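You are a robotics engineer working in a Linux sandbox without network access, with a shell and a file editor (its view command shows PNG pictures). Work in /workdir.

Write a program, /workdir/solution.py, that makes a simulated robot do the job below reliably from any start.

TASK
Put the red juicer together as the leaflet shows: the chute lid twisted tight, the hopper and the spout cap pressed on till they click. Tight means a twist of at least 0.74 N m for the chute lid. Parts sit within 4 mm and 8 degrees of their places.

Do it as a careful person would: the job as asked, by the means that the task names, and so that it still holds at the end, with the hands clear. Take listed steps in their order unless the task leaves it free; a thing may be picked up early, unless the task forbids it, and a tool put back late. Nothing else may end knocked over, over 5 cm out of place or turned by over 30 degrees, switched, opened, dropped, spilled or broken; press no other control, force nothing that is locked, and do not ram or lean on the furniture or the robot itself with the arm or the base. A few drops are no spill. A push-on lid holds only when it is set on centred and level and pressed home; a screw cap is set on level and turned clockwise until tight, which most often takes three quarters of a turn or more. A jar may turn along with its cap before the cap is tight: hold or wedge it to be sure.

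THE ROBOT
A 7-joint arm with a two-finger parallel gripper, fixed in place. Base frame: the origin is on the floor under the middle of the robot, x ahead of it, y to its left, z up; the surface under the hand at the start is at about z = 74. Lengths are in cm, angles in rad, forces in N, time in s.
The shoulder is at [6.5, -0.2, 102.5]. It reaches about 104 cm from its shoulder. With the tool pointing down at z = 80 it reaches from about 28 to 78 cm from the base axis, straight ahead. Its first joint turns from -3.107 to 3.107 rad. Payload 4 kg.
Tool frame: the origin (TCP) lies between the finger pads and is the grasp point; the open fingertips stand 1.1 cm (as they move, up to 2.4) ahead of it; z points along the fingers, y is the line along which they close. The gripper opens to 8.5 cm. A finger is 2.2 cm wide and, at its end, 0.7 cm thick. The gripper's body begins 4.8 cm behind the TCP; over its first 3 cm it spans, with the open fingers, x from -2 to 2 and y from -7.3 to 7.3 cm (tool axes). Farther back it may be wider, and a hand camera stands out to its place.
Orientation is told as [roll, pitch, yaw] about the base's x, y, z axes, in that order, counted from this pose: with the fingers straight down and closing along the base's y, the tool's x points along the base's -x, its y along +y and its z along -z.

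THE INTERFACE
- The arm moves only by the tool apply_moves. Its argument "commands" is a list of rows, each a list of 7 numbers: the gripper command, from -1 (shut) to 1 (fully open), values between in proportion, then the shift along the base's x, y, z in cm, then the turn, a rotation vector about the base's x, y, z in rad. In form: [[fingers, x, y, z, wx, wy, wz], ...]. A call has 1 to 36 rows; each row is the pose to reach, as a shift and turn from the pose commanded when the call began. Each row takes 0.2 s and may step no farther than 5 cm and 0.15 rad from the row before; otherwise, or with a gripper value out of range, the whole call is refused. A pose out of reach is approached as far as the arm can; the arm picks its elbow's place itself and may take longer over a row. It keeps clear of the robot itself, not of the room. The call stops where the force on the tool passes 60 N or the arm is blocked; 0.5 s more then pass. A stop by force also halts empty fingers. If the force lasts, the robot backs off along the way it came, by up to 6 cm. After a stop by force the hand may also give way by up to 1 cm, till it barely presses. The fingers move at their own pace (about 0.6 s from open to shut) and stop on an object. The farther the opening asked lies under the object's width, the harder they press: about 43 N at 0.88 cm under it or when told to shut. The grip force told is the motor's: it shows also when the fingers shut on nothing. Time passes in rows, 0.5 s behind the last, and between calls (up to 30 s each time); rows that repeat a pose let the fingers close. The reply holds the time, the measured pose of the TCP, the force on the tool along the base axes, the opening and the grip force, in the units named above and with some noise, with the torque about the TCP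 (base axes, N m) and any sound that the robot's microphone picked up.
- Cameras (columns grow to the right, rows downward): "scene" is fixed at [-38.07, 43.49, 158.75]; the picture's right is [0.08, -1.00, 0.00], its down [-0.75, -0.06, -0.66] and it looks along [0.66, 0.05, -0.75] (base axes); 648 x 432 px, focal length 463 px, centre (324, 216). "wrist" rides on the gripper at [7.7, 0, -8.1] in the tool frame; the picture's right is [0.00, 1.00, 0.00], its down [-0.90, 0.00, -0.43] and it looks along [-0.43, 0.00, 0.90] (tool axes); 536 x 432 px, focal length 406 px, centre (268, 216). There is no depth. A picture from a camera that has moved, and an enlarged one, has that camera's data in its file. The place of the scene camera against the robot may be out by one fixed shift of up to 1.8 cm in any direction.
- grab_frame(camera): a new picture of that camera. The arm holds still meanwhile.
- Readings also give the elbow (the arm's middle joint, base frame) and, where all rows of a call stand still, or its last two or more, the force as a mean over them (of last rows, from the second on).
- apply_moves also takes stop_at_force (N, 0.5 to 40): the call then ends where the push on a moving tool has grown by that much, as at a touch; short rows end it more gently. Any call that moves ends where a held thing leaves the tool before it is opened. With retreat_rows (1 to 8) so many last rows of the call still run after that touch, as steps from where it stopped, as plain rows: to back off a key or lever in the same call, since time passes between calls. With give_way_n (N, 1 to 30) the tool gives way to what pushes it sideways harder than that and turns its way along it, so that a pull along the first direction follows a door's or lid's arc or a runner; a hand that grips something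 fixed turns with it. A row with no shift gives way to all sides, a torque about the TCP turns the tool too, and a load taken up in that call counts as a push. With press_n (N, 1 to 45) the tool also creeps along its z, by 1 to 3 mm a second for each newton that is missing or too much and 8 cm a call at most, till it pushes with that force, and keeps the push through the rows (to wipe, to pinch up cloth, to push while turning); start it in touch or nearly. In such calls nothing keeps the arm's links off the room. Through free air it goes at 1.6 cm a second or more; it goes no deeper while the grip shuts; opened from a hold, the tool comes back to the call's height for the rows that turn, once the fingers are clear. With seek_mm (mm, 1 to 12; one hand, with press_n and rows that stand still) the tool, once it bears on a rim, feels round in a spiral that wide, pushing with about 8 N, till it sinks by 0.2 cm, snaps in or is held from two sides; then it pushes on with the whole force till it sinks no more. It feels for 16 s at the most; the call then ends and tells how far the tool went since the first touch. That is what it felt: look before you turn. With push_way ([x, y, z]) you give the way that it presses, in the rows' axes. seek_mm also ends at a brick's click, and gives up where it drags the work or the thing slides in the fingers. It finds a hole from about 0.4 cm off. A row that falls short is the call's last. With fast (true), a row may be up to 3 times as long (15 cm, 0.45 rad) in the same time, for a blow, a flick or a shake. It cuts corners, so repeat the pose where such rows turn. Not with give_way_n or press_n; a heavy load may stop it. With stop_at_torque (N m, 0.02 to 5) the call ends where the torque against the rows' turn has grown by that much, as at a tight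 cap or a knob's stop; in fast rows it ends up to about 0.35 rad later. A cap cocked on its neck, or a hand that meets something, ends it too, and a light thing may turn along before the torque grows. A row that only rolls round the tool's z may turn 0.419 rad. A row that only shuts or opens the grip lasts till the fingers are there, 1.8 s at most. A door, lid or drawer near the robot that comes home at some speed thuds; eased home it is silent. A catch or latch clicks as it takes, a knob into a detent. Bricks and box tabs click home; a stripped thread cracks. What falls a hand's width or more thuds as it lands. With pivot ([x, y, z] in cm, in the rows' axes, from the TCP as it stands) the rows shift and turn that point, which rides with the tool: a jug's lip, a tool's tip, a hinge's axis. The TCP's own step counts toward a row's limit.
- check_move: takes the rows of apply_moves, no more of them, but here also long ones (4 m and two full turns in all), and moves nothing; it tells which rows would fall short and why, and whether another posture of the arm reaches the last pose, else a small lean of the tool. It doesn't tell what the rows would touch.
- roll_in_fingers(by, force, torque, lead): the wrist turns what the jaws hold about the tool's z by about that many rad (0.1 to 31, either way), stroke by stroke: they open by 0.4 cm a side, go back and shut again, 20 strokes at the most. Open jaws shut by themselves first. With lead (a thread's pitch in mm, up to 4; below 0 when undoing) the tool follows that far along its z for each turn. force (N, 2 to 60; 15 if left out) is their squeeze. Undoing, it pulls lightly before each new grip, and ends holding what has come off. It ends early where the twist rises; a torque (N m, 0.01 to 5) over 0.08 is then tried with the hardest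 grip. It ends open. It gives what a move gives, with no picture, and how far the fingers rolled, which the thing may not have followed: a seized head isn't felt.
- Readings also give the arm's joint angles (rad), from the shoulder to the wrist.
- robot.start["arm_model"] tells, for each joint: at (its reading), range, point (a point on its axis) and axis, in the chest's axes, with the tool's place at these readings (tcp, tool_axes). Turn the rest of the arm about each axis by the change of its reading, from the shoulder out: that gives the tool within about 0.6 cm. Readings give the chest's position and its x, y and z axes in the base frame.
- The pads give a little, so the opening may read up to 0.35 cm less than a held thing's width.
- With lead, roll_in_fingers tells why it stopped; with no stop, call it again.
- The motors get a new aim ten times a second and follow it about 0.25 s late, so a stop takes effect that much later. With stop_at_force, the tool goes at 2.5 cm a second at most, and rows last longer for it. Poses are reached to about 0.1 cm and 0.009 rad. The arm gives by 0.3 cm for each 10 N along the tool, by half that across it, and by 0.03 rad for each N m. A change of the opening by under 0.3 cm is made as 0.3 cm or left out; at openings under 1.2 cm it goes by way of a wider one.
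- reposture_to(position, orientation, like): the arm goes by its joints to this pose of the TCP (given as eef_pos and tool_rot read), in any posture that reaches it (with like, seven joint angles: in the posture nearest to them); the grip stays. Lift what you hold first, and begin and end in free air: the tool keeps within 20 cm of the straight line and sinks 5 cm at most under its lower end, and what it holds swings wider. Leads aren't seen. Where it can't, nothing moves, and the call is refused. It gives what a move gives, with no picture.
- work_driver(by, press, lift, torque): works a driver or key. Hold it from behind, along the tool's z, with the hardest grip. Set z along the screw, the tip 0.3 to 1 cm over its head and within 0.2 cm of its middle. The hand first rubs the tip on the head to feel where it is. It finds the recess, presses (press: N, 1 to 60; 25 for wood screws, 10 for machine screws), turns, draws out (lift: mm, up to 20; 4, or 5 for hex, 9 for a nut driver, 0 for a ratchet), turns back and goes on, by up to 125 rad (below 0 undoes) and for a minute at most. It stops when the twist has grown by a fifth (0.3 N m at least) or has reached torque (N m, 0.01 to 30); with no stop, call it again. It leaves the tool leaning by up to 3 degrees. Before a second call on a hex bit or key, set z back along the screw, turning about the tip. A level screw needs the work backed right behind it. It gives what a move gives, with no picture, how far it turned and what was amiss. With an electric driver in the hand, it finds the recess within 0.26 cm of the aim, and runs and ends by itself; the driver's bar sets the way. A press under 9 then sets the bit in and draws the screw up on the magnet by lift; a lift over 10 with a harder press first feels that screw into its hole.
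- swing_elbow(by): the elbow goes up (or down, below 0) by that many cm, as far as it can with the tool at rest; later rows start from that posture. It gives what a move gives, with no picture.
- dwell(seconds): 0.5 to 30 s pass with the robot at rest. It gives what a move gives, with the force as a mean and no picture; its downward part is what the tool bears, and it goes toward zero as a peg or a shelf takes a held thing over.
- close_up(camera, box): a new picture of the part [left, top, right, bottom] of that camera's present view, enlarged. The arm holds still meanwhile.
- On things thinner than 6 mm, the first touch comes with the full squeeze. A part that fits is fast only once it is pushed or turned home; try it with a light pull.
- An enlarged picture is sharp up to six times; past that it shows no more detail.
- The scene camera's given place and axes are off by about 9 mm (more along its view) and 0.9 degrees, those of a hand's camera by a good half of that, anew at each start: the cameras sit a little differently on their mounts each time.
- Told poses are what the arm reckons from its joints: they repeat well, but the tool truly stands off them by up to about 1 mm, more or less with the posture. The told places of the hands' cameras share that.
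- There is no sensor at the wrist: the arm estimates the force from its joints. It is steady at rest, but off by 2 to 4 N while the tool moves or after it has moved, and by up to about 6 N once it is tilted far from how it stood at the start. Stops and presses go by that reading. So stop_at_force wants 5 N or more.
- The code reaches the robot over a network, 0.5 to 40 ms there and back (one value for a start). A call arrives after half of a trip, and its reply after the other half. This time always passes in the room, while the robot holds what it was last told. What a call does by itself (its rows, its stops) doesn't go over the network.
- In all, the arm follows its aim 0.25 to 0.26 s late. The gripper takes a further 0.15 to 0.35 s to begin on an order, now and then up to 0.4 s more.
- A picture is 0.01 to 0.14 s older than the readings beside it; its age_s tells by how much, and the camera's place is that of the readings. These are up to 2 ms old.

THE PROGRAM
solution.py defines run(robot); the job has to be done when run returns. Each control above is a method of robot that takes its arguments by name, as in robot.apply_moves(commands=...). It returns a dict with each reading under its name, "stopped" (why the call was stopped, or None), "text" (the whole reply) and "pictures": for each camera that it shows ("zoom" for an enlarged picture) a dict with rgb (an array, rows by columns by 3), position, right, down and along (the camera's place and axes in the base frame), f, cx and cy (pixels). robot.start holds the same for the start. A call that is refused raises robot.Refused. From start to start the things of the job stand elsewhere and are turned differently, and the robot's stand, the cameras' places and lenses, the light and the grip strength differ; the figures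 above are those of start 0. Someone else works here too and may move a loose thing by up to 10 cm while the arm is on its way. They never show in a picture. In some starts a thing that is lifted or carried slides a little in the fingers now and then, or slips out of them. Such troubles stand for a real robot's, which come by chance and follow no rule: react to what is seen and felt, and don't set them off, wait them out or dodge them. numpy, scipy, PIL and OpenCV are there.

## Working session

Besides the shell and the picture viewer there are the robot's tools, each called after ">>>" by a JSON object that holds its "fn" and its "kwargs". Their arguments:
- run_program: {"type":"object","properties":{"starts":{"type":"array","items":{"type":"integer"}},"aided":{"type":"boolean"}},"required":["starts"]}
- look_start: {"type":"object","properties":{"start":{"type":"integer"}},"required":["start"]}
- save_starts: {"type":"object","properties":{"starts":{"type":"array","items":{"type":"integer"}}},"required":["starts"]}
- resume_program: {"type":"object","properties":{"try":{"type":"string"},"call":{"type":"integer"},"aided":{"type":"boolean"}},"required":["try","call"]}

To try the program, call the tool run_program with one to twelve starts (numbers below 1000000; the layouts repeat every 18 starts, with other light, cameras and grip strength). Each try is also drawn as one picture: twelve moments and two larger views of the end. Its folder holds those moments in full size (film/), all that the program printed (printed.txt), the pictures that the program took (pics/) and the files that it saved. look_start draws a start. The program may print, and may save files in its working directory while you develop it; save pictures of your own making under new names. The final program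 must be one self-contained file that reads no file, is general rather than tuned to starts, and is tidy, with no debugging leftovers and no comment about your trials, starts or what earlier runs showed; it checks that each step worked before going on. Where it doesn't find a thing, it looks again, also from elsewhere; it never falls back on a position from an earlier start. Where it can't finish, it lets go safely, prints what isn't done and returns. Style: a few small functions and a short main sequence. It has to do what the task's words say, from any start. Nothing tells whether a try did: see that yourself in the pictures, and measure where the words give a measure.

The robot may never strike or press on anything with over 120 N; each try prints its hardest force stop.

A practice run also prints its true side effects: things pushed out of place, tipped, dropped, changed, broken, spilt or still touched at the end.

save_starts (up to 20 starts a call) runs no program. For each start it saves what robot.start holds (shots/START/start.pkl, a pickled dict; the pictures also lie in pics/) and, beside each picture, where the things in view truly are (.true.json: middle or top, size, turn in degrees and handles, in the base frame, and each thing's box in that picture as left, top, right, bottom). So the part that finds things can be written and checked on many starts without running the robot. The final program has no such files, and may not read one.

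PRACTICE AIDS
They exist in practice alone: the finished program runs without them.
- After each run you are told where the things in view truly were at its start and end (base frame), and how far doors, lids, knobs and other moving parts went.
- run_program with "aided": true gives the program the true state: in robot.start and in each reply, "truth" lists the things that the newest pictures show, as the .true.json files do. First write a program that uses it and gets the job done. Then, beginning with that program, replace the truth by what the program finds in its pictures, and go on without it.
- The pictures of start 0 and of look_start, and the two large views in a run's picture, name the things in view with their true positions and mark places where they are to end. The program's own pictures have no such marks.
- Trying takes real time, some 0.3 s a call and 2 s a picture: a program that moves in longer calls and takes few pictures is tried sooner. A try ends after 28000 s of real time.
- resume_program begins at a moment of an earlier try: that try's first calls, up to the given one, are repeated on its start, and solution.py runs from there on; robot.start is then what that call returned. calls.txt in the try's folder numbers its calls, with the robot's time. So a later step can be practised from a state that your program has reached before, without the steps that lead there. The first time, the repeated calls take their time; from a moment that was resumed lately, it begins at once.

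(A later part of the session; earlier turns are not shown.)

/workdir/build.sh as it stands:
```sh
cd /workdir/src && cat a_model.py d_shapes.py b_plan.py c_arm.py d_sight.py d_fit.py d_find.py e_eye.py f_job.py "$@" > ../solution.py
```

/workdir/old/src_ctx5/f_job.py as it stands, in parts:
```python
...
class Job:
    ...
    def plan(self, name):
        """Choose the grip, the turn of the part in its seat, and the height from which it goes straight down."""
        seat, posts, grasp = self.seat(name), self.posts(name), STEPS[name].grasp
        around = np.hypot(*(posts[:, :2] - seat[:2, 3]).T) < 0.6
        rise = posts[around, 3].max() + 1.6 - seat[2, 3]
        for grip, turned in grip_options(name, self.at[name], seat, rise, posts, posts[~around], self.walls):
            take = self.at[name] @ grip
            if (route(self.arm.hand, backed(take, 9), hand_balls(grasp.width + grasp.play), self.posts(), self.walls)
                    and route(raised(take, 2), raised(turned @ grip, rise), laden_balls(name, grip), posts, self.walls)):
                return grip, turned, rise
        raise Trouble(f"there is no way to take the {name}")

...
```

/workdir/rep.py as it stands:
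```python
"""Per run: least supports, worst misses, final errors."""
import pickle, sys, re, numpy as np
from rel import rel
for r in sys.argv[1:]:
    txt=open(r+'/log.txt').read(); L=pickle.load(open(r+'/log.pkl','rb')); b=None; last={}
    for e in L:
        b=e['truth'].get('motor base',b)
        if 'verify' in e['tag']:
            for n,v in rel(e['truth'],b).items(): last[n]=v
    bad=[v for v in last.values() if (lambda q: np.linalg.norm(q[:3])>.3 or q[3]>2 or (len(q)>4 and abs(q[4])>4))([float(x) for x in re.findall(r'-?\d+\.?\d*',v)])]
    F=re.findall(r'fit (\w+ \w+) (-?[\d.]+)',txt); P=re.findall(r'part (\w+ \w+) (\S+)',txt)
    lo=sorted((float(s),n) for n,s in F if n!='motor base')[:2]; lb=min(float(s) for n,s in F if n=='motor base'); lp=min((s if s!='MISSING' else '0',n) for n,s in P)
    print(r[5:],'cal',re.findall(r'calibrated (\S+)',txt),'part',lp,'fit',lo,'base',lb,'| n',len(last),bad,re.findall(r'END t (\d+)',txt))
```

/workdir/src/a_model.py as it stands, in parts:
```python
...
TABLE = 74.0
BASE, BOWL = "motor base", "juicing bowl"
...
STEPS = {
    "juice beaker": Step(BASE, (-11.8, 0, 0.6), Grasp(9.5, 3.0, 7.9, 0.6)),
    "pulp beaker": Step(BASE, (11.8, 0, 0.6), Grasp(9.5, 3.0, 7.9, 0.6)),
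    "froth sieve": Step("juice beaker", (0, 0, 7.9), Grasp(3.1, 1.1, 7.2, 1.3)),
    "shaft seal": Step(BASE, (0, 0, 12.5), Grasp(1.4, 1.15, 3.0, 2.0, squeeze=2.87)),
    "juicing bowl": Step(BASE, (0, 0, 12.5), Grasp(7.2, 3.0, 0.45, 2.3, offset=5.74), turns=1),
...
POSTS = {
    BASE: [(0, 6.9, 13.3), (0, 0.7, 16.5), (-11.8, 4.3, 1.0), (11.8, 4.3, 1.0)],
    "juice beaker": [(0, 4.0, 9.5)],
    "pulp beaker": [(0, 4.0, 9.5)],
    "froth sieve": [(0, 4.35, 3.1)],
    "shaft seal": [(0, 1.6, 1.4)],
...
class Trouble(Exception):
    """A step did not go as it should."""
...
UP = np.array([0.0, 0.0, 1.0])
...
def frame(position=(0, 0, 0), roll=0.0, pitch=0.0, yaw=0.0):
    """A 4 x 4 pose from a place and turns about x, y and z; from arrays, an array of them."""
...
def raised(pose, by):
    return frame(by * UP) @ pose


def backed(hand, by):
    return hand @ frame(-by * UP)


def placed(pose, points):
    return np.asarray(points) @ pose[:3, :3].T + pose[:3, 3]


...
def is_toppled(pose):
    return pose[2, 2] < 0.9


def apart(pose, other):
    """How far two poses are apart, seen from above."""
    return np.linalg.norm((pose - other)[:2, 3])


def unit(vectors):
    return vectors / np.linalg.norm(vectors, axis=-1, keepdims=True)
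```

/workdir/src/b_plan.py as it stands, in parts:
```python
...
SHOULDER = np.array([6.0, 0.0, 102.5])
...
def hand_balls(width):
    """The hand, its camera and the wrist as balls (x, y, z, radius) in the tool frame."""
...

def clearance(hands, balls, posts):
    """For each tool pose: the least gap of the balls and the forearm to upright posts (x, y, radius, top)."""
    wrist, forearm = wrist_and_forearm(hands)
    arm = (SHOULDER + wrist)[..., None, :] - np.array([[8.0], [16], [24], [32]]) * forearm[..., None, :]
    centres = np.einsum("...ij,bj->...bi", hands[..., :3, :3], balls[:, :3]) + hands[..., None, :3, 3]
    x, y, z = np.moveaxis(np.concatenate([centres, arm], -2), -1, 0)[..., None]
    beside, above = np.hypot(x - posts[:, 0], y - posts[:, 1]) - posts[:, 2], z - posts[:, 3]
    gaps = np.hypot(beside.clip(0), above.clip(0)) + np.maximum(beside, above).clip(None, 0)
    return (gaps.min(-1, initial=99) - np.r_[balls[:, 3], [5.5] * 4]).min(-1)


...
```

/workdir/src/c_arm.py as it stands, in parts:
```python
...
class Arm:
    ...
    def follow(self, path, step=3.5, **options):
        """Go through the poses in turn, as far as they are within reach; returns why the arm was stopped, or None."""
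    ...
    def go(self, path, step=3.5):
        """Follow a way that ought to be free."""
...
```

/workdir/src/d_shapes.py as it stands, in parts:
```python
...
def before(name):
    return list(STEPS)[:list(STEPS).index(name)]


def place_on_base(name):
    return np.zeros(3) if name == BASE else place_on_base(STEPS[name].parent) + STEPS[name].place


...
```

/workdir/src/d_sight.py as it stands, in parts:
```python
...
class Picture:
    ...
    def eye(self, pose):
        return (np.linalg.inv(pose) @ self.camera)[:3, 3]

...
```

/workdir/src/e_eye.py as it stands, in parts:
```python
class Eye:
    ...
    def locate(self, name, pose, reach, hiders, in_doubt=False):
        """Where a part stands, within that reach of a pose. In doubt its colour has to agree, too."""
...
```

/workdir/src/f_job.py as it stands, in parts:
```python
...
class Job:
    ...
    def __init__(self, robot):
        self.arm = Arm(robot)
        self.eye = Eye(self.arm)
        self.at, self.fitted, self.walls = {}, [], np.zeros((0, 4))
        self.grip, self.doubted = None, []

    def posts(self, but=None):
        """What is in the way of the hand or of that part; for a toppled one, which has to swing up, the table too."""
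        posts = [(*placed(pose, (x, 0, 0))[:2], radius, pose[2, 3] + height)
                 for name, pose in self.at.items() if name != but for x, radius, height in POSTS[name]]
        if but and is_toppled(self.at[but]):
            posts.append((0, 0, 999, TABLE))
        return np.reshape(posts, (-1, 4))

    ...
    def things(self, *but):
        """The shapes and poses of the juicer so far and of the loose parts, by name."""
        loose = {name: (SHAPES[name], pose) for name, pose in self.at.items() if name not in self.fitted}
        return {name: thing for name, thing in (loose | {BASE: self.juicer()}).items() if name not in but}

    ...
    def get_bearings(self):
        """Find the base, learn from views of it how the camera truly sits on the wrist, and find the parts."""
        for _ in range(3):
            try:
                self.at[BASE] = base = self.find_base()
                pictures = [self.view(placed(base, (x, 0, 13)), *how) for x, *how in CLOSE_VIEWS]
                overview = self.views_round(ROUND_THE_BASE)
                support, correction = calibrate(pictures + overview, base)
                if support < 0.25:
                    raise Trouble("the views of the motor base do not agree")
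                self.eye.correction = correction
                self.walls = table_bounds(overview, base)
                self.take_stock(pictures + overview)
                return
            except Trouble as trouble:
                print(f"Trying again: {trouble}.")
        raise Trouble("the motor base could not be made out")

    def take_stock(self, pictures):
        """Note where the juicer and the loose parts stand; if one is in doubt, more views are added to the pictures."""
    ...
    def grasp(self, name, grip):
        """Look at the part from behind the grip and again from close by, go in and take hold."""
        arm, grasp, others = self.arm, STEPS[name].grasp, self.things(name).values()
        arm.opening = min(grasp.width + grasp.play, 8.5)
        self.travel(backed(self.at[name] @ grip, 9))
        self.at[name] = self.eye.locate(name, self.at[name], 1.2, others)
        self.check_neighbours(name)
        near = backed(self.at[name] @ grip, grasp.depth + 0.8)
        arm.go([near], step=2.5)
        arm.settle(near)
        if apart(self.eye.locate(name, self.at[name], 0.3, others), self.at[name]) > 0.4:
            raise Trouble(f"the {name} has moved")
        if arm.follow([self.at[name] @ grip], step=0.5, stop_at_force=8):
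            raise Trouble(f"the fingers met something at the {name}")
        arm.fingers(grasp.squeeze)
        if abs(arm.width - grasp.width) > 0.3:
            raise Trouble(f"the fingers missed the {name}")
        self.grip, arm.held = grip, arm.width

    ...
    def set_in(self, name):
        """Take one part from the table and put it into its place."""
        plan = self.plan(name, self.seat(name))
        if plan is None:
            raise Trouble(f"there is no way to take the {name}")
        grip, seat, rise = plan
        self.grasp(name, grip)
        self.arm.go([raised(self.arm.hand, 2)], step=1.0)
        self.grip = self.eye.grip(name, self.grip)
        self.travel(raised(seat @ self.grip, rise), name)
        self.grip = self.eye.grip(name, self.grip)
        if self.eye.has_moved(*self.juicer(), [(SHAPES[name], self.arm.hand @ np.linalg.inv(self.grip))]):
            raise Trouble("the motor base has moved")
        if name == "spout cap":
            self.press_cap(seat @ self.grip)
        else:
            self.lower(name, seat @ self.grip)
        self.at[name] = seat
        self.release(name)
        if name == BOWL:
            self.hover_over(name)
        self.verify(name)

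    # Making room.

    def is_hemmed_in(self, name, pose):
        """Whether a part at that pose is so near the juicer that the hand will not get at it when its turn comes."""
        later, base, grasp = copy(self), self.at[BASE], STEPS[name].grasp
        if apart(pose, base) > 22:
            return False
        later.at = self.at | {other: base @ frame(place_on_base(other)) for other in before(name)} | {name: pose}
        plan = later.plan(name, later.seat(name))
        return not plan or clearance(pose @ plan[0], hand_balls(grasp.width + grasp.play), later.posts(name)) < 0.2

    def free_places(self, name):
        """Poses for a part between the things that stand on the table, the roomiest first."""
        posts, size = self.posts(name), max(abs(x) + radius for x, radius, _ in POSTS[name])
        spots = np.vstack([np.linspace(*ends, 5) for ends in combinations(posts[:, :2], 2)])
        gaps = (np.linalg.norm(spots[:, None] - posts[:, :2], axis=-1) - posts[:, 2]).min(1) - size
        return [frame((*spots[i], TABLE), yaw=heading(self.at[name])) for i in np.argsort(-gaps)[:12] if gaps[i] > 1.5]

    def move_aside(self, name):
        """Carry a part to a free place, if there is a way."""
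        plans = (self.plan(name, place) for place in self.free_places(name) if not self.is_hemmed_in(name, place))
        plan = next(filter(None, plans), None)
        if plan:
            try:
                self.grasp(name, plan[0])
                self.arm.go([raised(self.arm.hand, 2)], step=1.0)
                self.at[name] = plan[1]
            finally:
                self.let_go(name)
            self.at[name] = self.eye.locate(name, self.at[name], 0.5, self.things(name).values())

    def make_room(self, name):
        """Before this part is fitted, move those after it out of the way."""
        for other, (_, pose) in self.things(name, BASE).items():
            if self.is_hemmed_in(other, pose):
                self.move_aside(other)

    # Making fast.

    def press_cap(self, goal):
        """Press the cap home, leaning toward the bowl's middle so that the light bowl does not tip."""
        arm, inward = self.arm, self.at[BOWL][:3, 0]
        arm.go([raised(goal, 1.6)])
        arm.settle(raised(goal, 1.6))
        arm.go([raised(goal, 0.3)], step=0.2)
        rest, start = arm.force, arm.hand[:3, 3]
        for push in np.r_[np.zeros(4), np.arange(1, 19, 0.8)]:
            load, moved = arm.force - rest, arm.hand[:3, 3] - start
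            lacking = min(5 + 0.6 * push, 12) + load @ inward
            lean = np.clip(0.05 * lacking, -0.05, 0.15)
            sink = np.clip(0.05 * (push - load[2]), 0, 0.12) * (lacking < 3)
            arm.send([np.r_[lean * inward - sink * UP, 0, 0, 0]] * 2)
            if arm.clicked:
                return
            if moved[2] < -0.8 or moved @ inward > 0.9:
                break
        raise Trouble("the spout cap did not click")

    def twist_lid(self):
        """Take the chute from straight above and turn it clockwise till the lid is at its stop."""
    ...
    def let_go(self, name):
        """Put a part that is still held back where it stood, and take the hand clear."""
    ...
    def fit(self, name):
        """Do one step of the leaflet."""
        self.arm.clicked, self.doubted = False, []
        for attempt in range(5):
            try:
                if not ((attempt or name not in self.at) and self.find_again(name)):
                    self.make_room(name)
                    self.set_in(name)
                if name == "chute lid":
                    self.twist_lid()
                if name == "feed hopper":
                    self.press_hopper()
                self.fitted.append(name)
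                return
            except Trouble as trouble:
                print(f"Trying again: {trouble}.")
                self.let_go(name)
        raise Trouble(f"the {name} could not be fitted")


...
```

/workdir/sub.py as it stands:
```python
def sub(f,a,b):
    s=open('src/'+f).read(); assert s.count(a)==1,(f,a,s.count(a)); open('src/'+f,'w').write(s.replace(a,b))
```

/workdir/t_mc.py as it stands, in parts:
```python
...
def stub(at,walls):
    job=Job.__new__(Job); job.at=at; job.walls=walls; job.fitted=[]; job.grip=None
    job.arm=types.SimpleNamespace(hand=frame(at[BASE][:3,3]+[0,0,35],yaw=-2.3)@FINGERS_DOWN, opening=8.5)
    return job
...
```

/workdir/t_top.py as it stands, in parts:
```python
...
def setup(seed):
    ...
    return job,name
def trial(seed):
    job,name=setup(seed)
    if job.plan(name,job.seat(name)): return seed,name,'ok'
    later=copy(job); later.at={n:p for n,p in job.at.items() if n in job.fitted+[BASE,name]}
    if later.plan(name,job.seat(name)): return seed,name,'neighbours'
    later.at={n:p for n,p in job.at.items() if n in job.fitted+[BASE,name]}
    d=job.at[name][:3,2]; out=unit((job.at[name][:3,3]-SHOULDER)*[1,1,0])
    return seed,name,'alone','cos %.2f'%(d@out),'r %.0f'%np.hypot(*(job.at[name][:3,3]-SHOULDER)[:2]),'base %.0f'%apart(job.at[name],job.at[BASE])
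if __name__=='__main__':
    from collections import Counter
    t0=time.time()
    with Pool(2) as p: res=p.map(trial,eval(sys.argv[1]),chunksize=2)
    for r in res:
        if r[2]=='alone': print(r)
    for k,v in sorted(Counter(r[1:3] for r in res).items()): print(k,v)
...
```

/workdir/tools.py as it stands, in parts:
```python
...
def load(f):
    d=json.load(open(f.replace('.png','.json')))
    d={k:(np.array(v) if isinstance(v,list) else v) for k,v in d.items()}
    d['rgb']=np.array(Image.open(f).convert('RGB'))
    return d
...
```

```bash
cd /workdir && PYTHONPATH=. python - <<'E'
from sub import sub
s=open('src/f_job.py').read()
a=s.index("    # Making room."); b=s.index("    # Making fast.")
s=s[:a]+'''    # Making room.

    def is_hemmed_in(self, name, pose):
        """Whether a part is so near the juicer, or lies so, that the hand will not get at it when its turn comes."""
        later, base, grasp = copy(self), self.at[BASE], STEPS[name].grasp
        if apart(pose, base) > 22 and not is_toppled(pose):
            return False
        later.at = self.at | {other: base @ frame(place_on_base(other)) for other in before(name)} | {name: pose}
        plan = later.plan(name, later.seat(name))
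        return not plan or clearance(pose @ plan[0], hand_balls(grasp.width + grasp.play), later.posts(name)) < 0.2

    def free_places(self, name):
        """Poses for a part between the things on the table, the roomiest first; a toppled one is swung round."""
        pose, posts, half = self.at[name], self.posts(name), POSTS[name][-1][2] / 2
        posts, size = posts[posts[:, 3] > TABLE], max(half, *(abs(x) + radius for x, radius, _ in POSTS[name]))
        spots = np.vstack([np.linspace(*ends, 5) for ends in combinations(posts[:, :2], 2)])
        gaps = (np.linalg.norm(spots[:, None] - posts[:, :2], axis=-1) - posts[:, 2]).min(1) - size
        centred = frame(placed(pose, half * UP) * [-1, -1, 0]) @ pose
        return [frame((*spots[i], 0), yaw=turn) @ centred for i in np.argsort(-gaps)[:12] if gaps[i] > 1.5
                for turn in ((1.3, -1.3) if is_toppled(pose) else (0,))]

    def move_aside(self, name):
        """Carry a part to a free place, if there is a way."""
        plans = (self.plan(name, place) for place in self.free_places(name) if not self.is_hemmed_in(name, place))
        plan = next(filter(None, plans), None)
        if plan:
            try:
                self.grasp(name, plan[0])
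                self.arm.go([raised(self.arm.hand, 2)], step=1.0)
                self.at[name] = plan[1]
            finally:
                self.let_go(name)
            self.at[name] = self.eye.locate(name, self.at[name], 0.5, self.things(name).values())

    def make_room(self, name):
        """Before this part is fitted, move those after it out of the way."""
        for other, (_, pose) in self.things(name, BASE).items():
            if self.is_hemmed_in(other, pose):
                self.move_aside(other)

    def find_way(self, name):
        """The plan to set a part in; till there is one, the part itself or its nearest neighbours are moved."""
        top = self.at[name] @ frame(STEPS[name].grasp.top * UP)
        nearest = sorted(self.things(name, BASE), key=lambda other: apart(self.at[other], top) - POSTS[other][0][1])
        to_move = [name, *nearest[:2], name]
        while not (plan := self.plan(name, self.seat(name))):
            if not to_move:
                raise Trouble(f"there is no way to take the {name}")
            self.move_aside(to_move.pop(0))
        return plan

'''+s[b:]
open('src/f_job.py','w').write(s)
sub('f_job.py','''        plan = self.plan(name, self.seat(name))
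        if plan is None:
            raise Trouble(f"there is no way to take the {name}")
        grip, seat, rise = plan
''','''        grip, seat, rise = self.find_way(name)
''')
sub('f_job.py','''        if arm.follow([self.at[name] @ grip], step=0.5, stop_at_force=8):
            raise Trouble(f"the fingers met something at the {name}")
''','''        take = self.at[name] @ grip
        short = np.linalg.norm((arm.hand - take)[:3, 3]) if arm.follow([take], step=0.5, stop_at_force=8) else 0.0
        if short > 0.4 * grasp.depth:
            raise Trouble(f"the fingers met something at the {name}")
''')
sub('f_job.py',"self.grip, arm.held = grip, arm.width","self.grip, arm.held = backed(grip, short), arm.width")
sub('f_job.py','''                    self.make_room(name)
''','''                    if attempt < 3:
                        self.make_room(name)
''')
E
sh build.sh; python - <<'E'
s=open('/workdir/t_top.py').read()
a=s.index("def trial"); b=s.index("if __name__")
s=s[:a]+'''def trial(seed):
    if seed<0:
        at,walls,hand=pickle.load(open('t28.pkl','rb')); job=stub(at,walls); name='juice beaker'
    else: job,name=setup(seed)
    out=[]; t0=time.time()
    def grasp(n,g): out.append('self' if n==name else 'other'); job.grip=g
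    job.grasp=grasp; job.arm.go=lambda *a,**k:None; job.let_go=lambda n:None
    job.eye=types.SimpleNamespace(locate=lambda n,p,*a:p)
    d=job.at[name][:3,2]; o=unit((job.at[name][:3,3]-SHOULDER)*[1,1,0])
    info='cos %.2f'%(d@o),'r %.0f'%np.hypot(*(job.at[name][:3,3]-SHOULDER)[:2]),'base %.0f'%apart(job.at[name],job.at[BASE]),len(job.free_places(name))
    try: job.find_way(name)
    except Trouble: return seed,name,'alone',*info,out,round(time.time()-t0)
    return seed,name,' '.join(out) or 'ok'
'''+s[b:]
open('/workdir/t_top.py','w').write(s)
E
export OMP_NUM_THREADS=1 OPENBLAS_NUM_THREADS=1; timeout 570 python t_top.py "range(-1,216)"
```

```text
(11, 'juice beaker', 'alone', 'cos 0.98', 'r 77', 'base 24', 24, ['other', 'other'], 19)
(14, 'juice beaker', 'alone', 'cos -1.00', 'r 64', 'base 20', 24, ['other', 'other'], 33)
(17, 'juice beaker', 'alone', 'cos 1.00', 'r 60', 'base 22', 24, ['other', 'other'], 47)
(29, 'pulp beaker', 'alone', 'cos 0.98', 'r 65', 'base 11', 24, ['other', 'other'], 25)
(37, 'cone strainer', 'alone', 'cos -0.97', 'r 73', 'base 23', 24, ['other', 'other'], 42)
(42, 'cone strainer', 'alone', 'cos 0.75', 'r 55', 'base 21', 24, ['other', 'other'], 36)
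(44, 'cone strainer', 'alone', 'cos 0.96', 'r 73', 'base 27', 24, ['other', 'other'], 39)
(47, 'cone strainer', 'alone', 'cos 0.94', 'r 62', 'base 20', 24, ['other', 'other'], 49)
(53, 'cone strainer', 'alone', 'cos 0.92', 'r 58', 'base 16', 24, ['other', 'other'], 24)
(74, 'chute lid', 'alone', 'cos -0.89', 'r 76', 'base 28', 0, ['other', 'other'], 20)
(80, 'chute lid', 'alone', 'cos 0.62', 'r 69', 'base 43', 0, ['other'], 2)
(84, 'chute lid', 'alone', 'cos -0.54', 'r 57', 'base 27', 0, [], 1)
(86, 'chute lid', 'alone', 'cos -0.73', 'r 49', 'base 29', 0, [], 1)
(88, 'chute lid', 'alone', 'cos -0.81', 'r 56', 'base 34', 0, ['other'], 2)
(95, 'food pusher', 'alone', 'cos -0.53', 'r 59', 'base 25', 0, [], 1)
(99, 'food pusher', 'alone', 'cos 0.21', 'r 59', 'base 25', 0, [], 1)
(108, 'juice beaker', 'alone', 'cos 0.41', 'r 56', 'base 12', 24, ['other', 'other'], 20)
(110, 'juice beaker', 'alone', 'cos 0.93', 'r 68', 'base 20', 24, ['other', 'other'], 30)
(112, 'juice beaker', 'alone', 'cos 0.91', 'r 60', 'base 14', 24, ['other', 'other'], 20)
(124, 'juice beaker', 'alone', 'cos 0.50', 'r 76', 'base 30', 24, ['other', 'other'], 23)
(136, 'pulp beaker', 'alone', 'cos -0.40', 'r 61', 'base 17', 24, ['other', 'other'], 19)
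(142, 'pulp beaker', 'alone', 'cos -0.80', 'r 65', 'base 13', 24, ['other', 'other'], 25)
(144, 'cone strainer', 'alone', 'cos 0.85', 'r 68', 'base 31', 24, ['other', 'other'], 18)
(147, 'cone strainer', 'alone', 'cos 0.63', 'r 65', 'base 19', 24, ['other', 'other'], 20)
(155, 'cone strainer', 'alone', 'cos 0.95', 'r 62', 'base 22', 24, ['other', 'other'], 86)
(156, 'cone strainer', 'alone', 'cos 0.89', 'r 61', 'base 19', 24, ['other', 'other'], 20)
(182, 'chute lid', 'alone', 'cos -0.44', 'r 91', 'base 43', 0, ['other', 'other'], 10)
(183, 'chute lid', 'alone', 'cos -0.89', 'r 66', 'base 32', 0, ['other'], 2)
(185, 'chute lid', 'alone', 'cos -0.04', 'r 79', 'base 42', 0, ['other', 'other'], 2)
(188, 'chute lid', 'alone', 'cos -0.91', 'r 72', 'base 37', 0, ['other'], 2)
(189, 'chute lid', 'alone', 'cos 0.91', 'r 73', 'base 22', 0, ['other'], 2)
(190, 'chute lid', 'alone', 'cos -0.89', 'r 69', 'base 37', 0, ['other'], 3)
(191, 'chute lid', 'alone', 'cos -0.92', 'r 68', 'base 21', 0, ['other'], 3)
(192, 'chute lid', 'alone', 'cos 0.64', 'r 66', 'base 29', 0, ['other'], 2)
(193, 'chute lid', 'alone', 'cos 0.09', 'r 54', 'base 16', 0, [], 1)
('chute lid', 'alone') 14
('chute lid', 'ok') 22
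('cone strainer', 'alone') 9
('cone strainer', 'ok') 27
('food pusher', 'alone') 2
('food pusher', 'ok') 34
('juice beaker', 'alone') 7
('juice beaker', 'ok') 17
('juice beaker', 'other') 2
('juice beaker', 'other other self') 1
('juice beaker', 'self') 10
('pulp beaker', 'alone') 3
('pulp beaker', 'ok') 25
('pulp beaker', 'other') 1
('pulp beaker', 'other other self') 1
('pulp beaker', 'self') 6
('screw auger', 'ok') 35
('screw auger', 'self') 1
451s
```

```bash
cd /workdir && PYTHONPATH=. python - <<'E'
from sub import sub
sub('f_job.py',"        self.grip, self.doubted = None, []\n","        self.grip, self.doubted, self.stands = None, [], []\n")
sub('f_job.py',"                self.take_stock(pictures + overview)\n","                self.take_stock(pictures + overview)\n                self.stands = self.posts()[:, :2]\n")
sub('f_job.py',"combinations(posts[:, :2], 2)])","combinations(self.stands, 2)])")
sub('f_job.py','''"""Poses for a part between the things on the table, the roomiest first; a toppled one is swung round."""''','''"""Poses for a part between the places where things stood, the roomiest first; a toppled one is swung round."""''')
s=open('t_mc.py').read()
s=s.replace("job.fitted=[]; job.grip=None\n","job.fitted=[]; job.grip=None; job.stands=job.posts()[:,:2]; job.stands=job.stands[job.stands[:,1]>-50]\n")
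open('t_mc.py','w').write(s)
E
sh build.sh; export OMP_NUM_THREADS=1 OPENBLAS_NUM_THREADS=1; timeout 570 python t_top.py "[-1]+[s for s in range(216) if s//18%6 in (4,5)]"
```

```text
(-1, 'juice beaker', 'alone', 'cos -0.19', 'r 61', 'base 28', 24, ['other', 'other'], 22)
(74, 'chute lid', 'alone', 'cos -0.89', 'r 76', 'base 28', 24, ['other', 'other'], 20)
(80, 'chute lid', 'alone', 'cos 0.62', 'r 69', 'base 43', 24, ['other', 'other'], 20)
(86, 'chute lid', 'alone', 'cos -0.73', 'r 49', 'base 29', 24, ['other', 'other'], 31)
(95, 'food pusher', 'alone', 'cos -0.53', 'r 59', 'base 25', 24, [], 107)
(99, 'food pusher', 'alone', 'cos 0.21', 'r 59', 'base 25', 24, [], 43)
(182, 'chute lid', 'alone', 'cos -0.44', 'r 91', 'base 43', 24, ['other', 'other'], 70)
(185, 'chute lid', 'alone', 'cos -0.04', 'r 79', 'base 42', 24, ['other', 'other'], 30)
(189, 'chute lid', 'alone', 'cos 0.91', 'r 73', 'base 22', 24, ['other', 'other'], 18)
(191, 'chute lid', 'alone', 'cos -0.92', 'r 68', 'base 21', 24, ['other', 'other'], 18)
(192, 'chute lid', 'alone', 'cos 0.64', 'r 66', 'base 29', 24, ['other', 'other'], 34)
('chute lid', 'alone') 8
('chute lid', 'ok') 22
('chute lid', 'other') 6
('food pusher', 'alone') 2
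('food pusher', 'ok') 34
('juice beaker', 'alone') 1
310s
```

```bash
cd /workdir && PYTHONPATH=. python - <<'E'
from sub import sub
sub('f_job.py','''        posts = [(*placed(pose, (x, 0, 0))[:2], radius, pose[2, 3] + height)
                 for name, pose in self.at.items() if name != but for x, radius, height in POSTS[name]]
''','''        posts = [post for name, pose in self.at.items() if name != but for post in posts_of(name, pose)]
''')
sub('b_plan.py','''def clearance(hands, balls, posts):''','''def posts_of(name, pose):
    """The room that a part takes up at a pose, as upright posts (x, y, radius, top)."""
    if is_toppled(pose):
        return [(x, y, radius, z + radius) for _, radius, height in POSTS[name]
                for x, y, z in placed(pose, np.outer((0.2, 0.8), height * UP))]
    return [(*placed(pose, (x, 0, 0))[:2], radius, pose[2, 3] + height) for x, radius, height in POSTS[name]]


def clearance(hands, balls, posts):''')
sub('b_plan.py',"the least gap of the balls and the forearm to upright posts (x, y, radius, top).","the least gap of the balls and the forearm to the posts.")
E
sh build.sh; export OMP_NUM_THREADS=1 OPENBLAS_NUM_THREADS=1; timeout 570 python t_top.py "[-1]+[s for s in range(216) if s//18%6 in (0,1)]"; cat src/tip.py
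```

```text
(11, 'juice beaker', 'alone', 'cos 0.98', 'r 77', 'base 24', 24, ['other', 'other'], 22)
(14, 'juice beaker', 'alone', 'cos -1.00', 'r 64', 'base 20', 24, ['other', 'other'], 39)
(17, 'juice beaker', 'alone', 'cos 1.00', 'r 60', 'base 22', 24, ['other', 'other'], 52)
(29, 'pulp beaker', 'alone', 'cos 0.98', 'r 65', 'base 11', 24, ['other', 'other'], 30)
(110, 'juice beaker', 'alone', 'cos 0.93', 'r 68', 'base 20', 24, ['other', 'other'], 26)
(112, 'juice beaker', 'alone', 'cos 0.91', 'r 60', 'base 14', 24, ['other', 'other'], 24)
(124, 'juice beaker', 'alone', 'cos 0.50', 'r 76', 'base 30', 24, ['other', 'other'], 32)
(136, 'pulp beaker', 'alone', 'cos -0.40', 'r 61', 'base 17', 24, ['other', 'other'], 27)
(142, 'pulp beaker', 'alone', 'cos -0.80', 'r 65', 'base 13', 24, ['other', 'other'], 37)
('juice beaker', 'alone') 6
('juice beaker', 'ok') 17
('juice beaker', 'other') 3
('juice beaker', 'other other self') 2
('juice beaker', 'self') 9
('pulp beaker', 'alone') 3
('pulp beaker', 'ok') 25
('pulp beaker', 'other') 1
('pulp beaker', 'other other self') 1
('pulp beaker', 'self') 6
253s

_step2 = Job.fit
def _tip(self, name):
    if name in ('cone strainer', 'chute lid'):
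        STATE['name'] = name; arm = self.arm
        try:
            grip, seat, rise = self.plan(name)
            self.grasp(name, grip); arm.go([raised(arm.hand, 6)], step=1.0)
            rng = np.random.default_rng(int(self.at[name][0, 3] * 1000) % 100000); best = []
            for yaw in rng.permutation(np.arange(-2, 2.1, 0.25)):
                for sign in (1, -1):
                    goal = frame(arm.hand[:3, 3]) @ frame(yaw=yaw) @ frame(-arm.hand[:3, 3]) @ arm.hand @ frame(pitch=sign * 1.15)
                    part = goal @ np.linalg.inv(grip)
                    P = self.posts(name); d = unit(part[:3, 2] * [1, 1, 0])
                    room = min((np.hypot(*(P[:, :2] - (part[:3, 3] + s * d)[:2]).T) - P[:, 2]).min() for s in (0, 5, 11))
                    if reachable(goal) and goal[2, 2] < -0.35 and clearance(goal, laden_balls(name, grip), P) > 0.7 and clearance(goal, hand_balls(8), self.walls) > 12:
                        best.append((min(room, 6), goal))
            if best:
                arm.go([max(best, key=first)[1]], step=1.0)
                arm.follow([raised(arm.hand, -16)], step=0.3, stop_at_force=5.5)
            else:
                arm.follow([raised(arm.hand, -7)], step=0.3, stop_at_force=5.5)
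            say('   TIPPED', name, len(best))
        except Trouble as t:
            say('   tip failed', t)
        arm.held = 0.0; arm.fingers(arm.width + 2.5); arm.go([backed(arm.hand, 5), raised(backed(arm.hand, 5), 12)])
    _step2(self, name)
Job.fit = _tip
wrap(globals(), 'find_toppled', lambda r, n, *a: dbg('   toppled', n, miss(n, r)))
```

```bash
cd /workdir && sh build.sh dbg.py && sed -n 93p runs/040_start7/calls.txt; awk 'length>120' src/[a-f]_*.py | head
```

```text
93 163.8 s grab_frame
            if k and (n != name or tag in ('calib', 'hover', 'near')) and np.hypot(*np.subtract(t['centre'], k['centre'])[:2]) > 0.45:
                (dbg if n == 'spout cap' and t['centre'][2] > 85 else say)('   MOVED', n, k['centre'], '->', t['centre'], t['yaw'], t['tilt'], 'at', tag, name)
        self.log.append(dict(call=self.robot.n, tag=tag, name=name, guess=guess, hand=self.arm.hand, width=self.arm.width, truth=self.seen, camera=camera))
        if name: dbg('   SEE', tag, name, {k: v for k, v in self.seen.get(name, {}).items() if k in ('centre', 'yaw', 'tilt', 'foot_top_z')})
        (say if np.linalg.norm(p[:3, 3] - guess[:3, 3]) > 0.3 else dbg)('   in hand off', name, tag, np.round(p[:3, 3] - guess[:3, 3], 2), self.seen[name]['tilt'])
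```

>>> {"fn": "resume_program", "kwargs": {"try": "runs/040_start7", "call": 93, "aided": true}}

```text
start 7: the program ran to its end; ended at 968 s after 431 calls; force stops 0; side effects: none; picture: runs/041_start7/film.png
truly, at the start (base frame, cm): motor base middle [22.9, 37.7, 82.2], turned -45.0 degrees; juice beaker middle [55.8, 47.0, 78.8], turned -42.0 degrees; pulp beaker middle [38.7, 41.8, 78.8], turned -72.0 degrees; froth sieve middle [42.5, 55.4, 75.5], turned -126.0 degrees; shaft seal middle [44.2, 11.0, 74.7], turned -98.0 degrees; juicing bowl middle [-0.2, 67.9, 77.6], turned 46.0 degrees; wiper cage middle [6.2, 53.9, 76.5], turned -45.0 degrees; cone strainer middle [17.7, 65.2, 76.8], turned 170.0 degrees; screw auger middle [49.1, 29.6, 78.4], turned 106.0 degrees; food pusher middle [68.1, 26.3, 79.6], turned 113.0 degrees; spout cap middle [27.6, 50.7, 75.0], turned 44.0 degrees; chute lid middle [56.8, 15.2, 79.6], turned 40.0 degrees; feed hopper middle [39.4, 20.1, 76.2], turned 34.0 degrees
truly, at the end (base frame, cm): motor base middle [22.9, 37.7, 82.2], turned -45.0 degrees; juice beaker middle [14.7, 45.9, 79.4], turned -16.0 degrees; froth sieve middle [14.8, 45.8, 84.1], turned -120.0 degrees; juicing bowl middle [22.8, 37.4, 90.1], turned -44.0 degrees; food pusher middle [23.0, 37.6, 102.7], turned 108.0 degrees; spout cap middle [15.5, 44.8, 90.6], turned -152.0 degrees; chute lid middle [23.0, 37.6, 98.1], turned -55.0 degrees; feed hopper middle [23.0, 37.6, 104.7], turned 37.0 degrees
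truly, parts that move: green tray right inner wall turns from 90 (shut) to 0 (open) degrees: -0 at the start, -0 to -0 on the way, -0 at the end; green tray right wall top turns from 90 (shut) to 0 (open) degrees: -0 at the start, -0 to -0 on the way, -0 at the end; green tray right front ear turns from 90 (shut) to 0 (open) degrees: -0 at the start, -0 to -0 on the way, -0 at the end
   ASIDE juice beaker [50.9 41.9] -> [50.9 41.9] miss [-0.09  0.06 -0.02] yaw 0 tilt 88
   ASIDE screw auger [49.  29.6] -> [42.4 31.8] miss [-0.13 -0.    0.  ] yaw 0 tilt 0
The juicer is put together.
```

View /workdir/runs/041_start7/film.png

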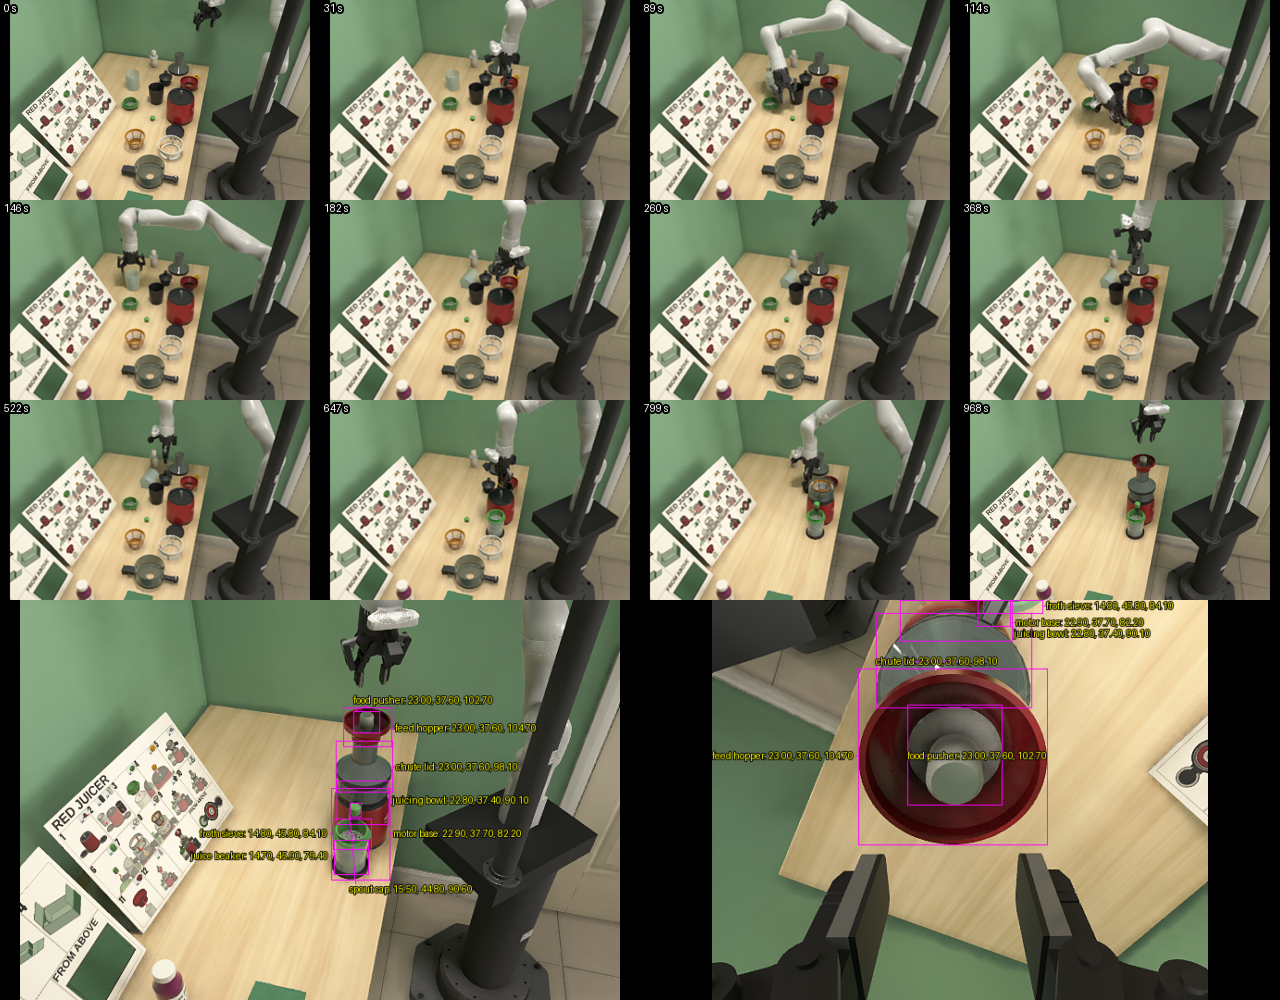

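```bash
cd /workdir && python rep.py runs/041_start7; grep -n "=====\|END" runs/041_start7/log.txt; sh build.sh; awk 'length>120 {print FILENAME": "FNR}' solution.py; wc -l solution.py; python -m pyflakes solution.py 2>&1 | head
```

```text
041_start7 cal ['0.46'] part ('0', 'juice beaker') fit [(0.11, 'juice beaker'), (0.4, 'juice beaker')] base 0.2 | n 12 [] ['968']
128:===== juice beaker t 314.4 cpu 242
279:===== pulp beaker t 570.2 cpu 606
314:===== froth sieve t 597.9 cpu 611
345:===== shaft seal t 629.5 cpu 615
376:===== juicing bowl t 657.9 cpu 620
412:===== spout cap t 696.2 cpu 626
455:===== wiper cage t 735.8 cpu 631
482:===== cone strainer t 761.9 cpu 637
510:===== screw auger t 787.9 cpu 643
540:===== chute lid t 817.5 cpu 651
616:===== feed hopper t 888.5 cpu 660
654:===== food pusher t 932.7 cpu 669
682:END t 968.2 cpu 677
1275 solution.py
python3.13: No module named pyflakes
```

```bash
cd /workdir && python - <<'E'
import ast,re
s=open('solution.py').read(); t=ast.parse(s)
names={n.id for n in ast.walk(t) if isinstance(n,ast.Name)}|{n.attr for n in ast.walk(t) if isinstance(n,ast.Attribute)}
defs=[n.name for n in ast.walk(t) if isinstance(n,(ast.FunctionDef,ast.ClassDef))]
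print('unused',[d for d in defs if d not in names and not d.startswith('__')])
imps=[a.asname or a.name for n in ast.walk(t) if isinstance(n,(ast.Import,ast.ImportFrom)) for a in n.names]
print('unused imports',[i for i in imps if i not in names]); print(re.findall(r'open\(|pickle|truth|dbg',s))
E
cp solution.py old/solution_042.py
```

```text
unused ['run']
unused imports []
[]
```

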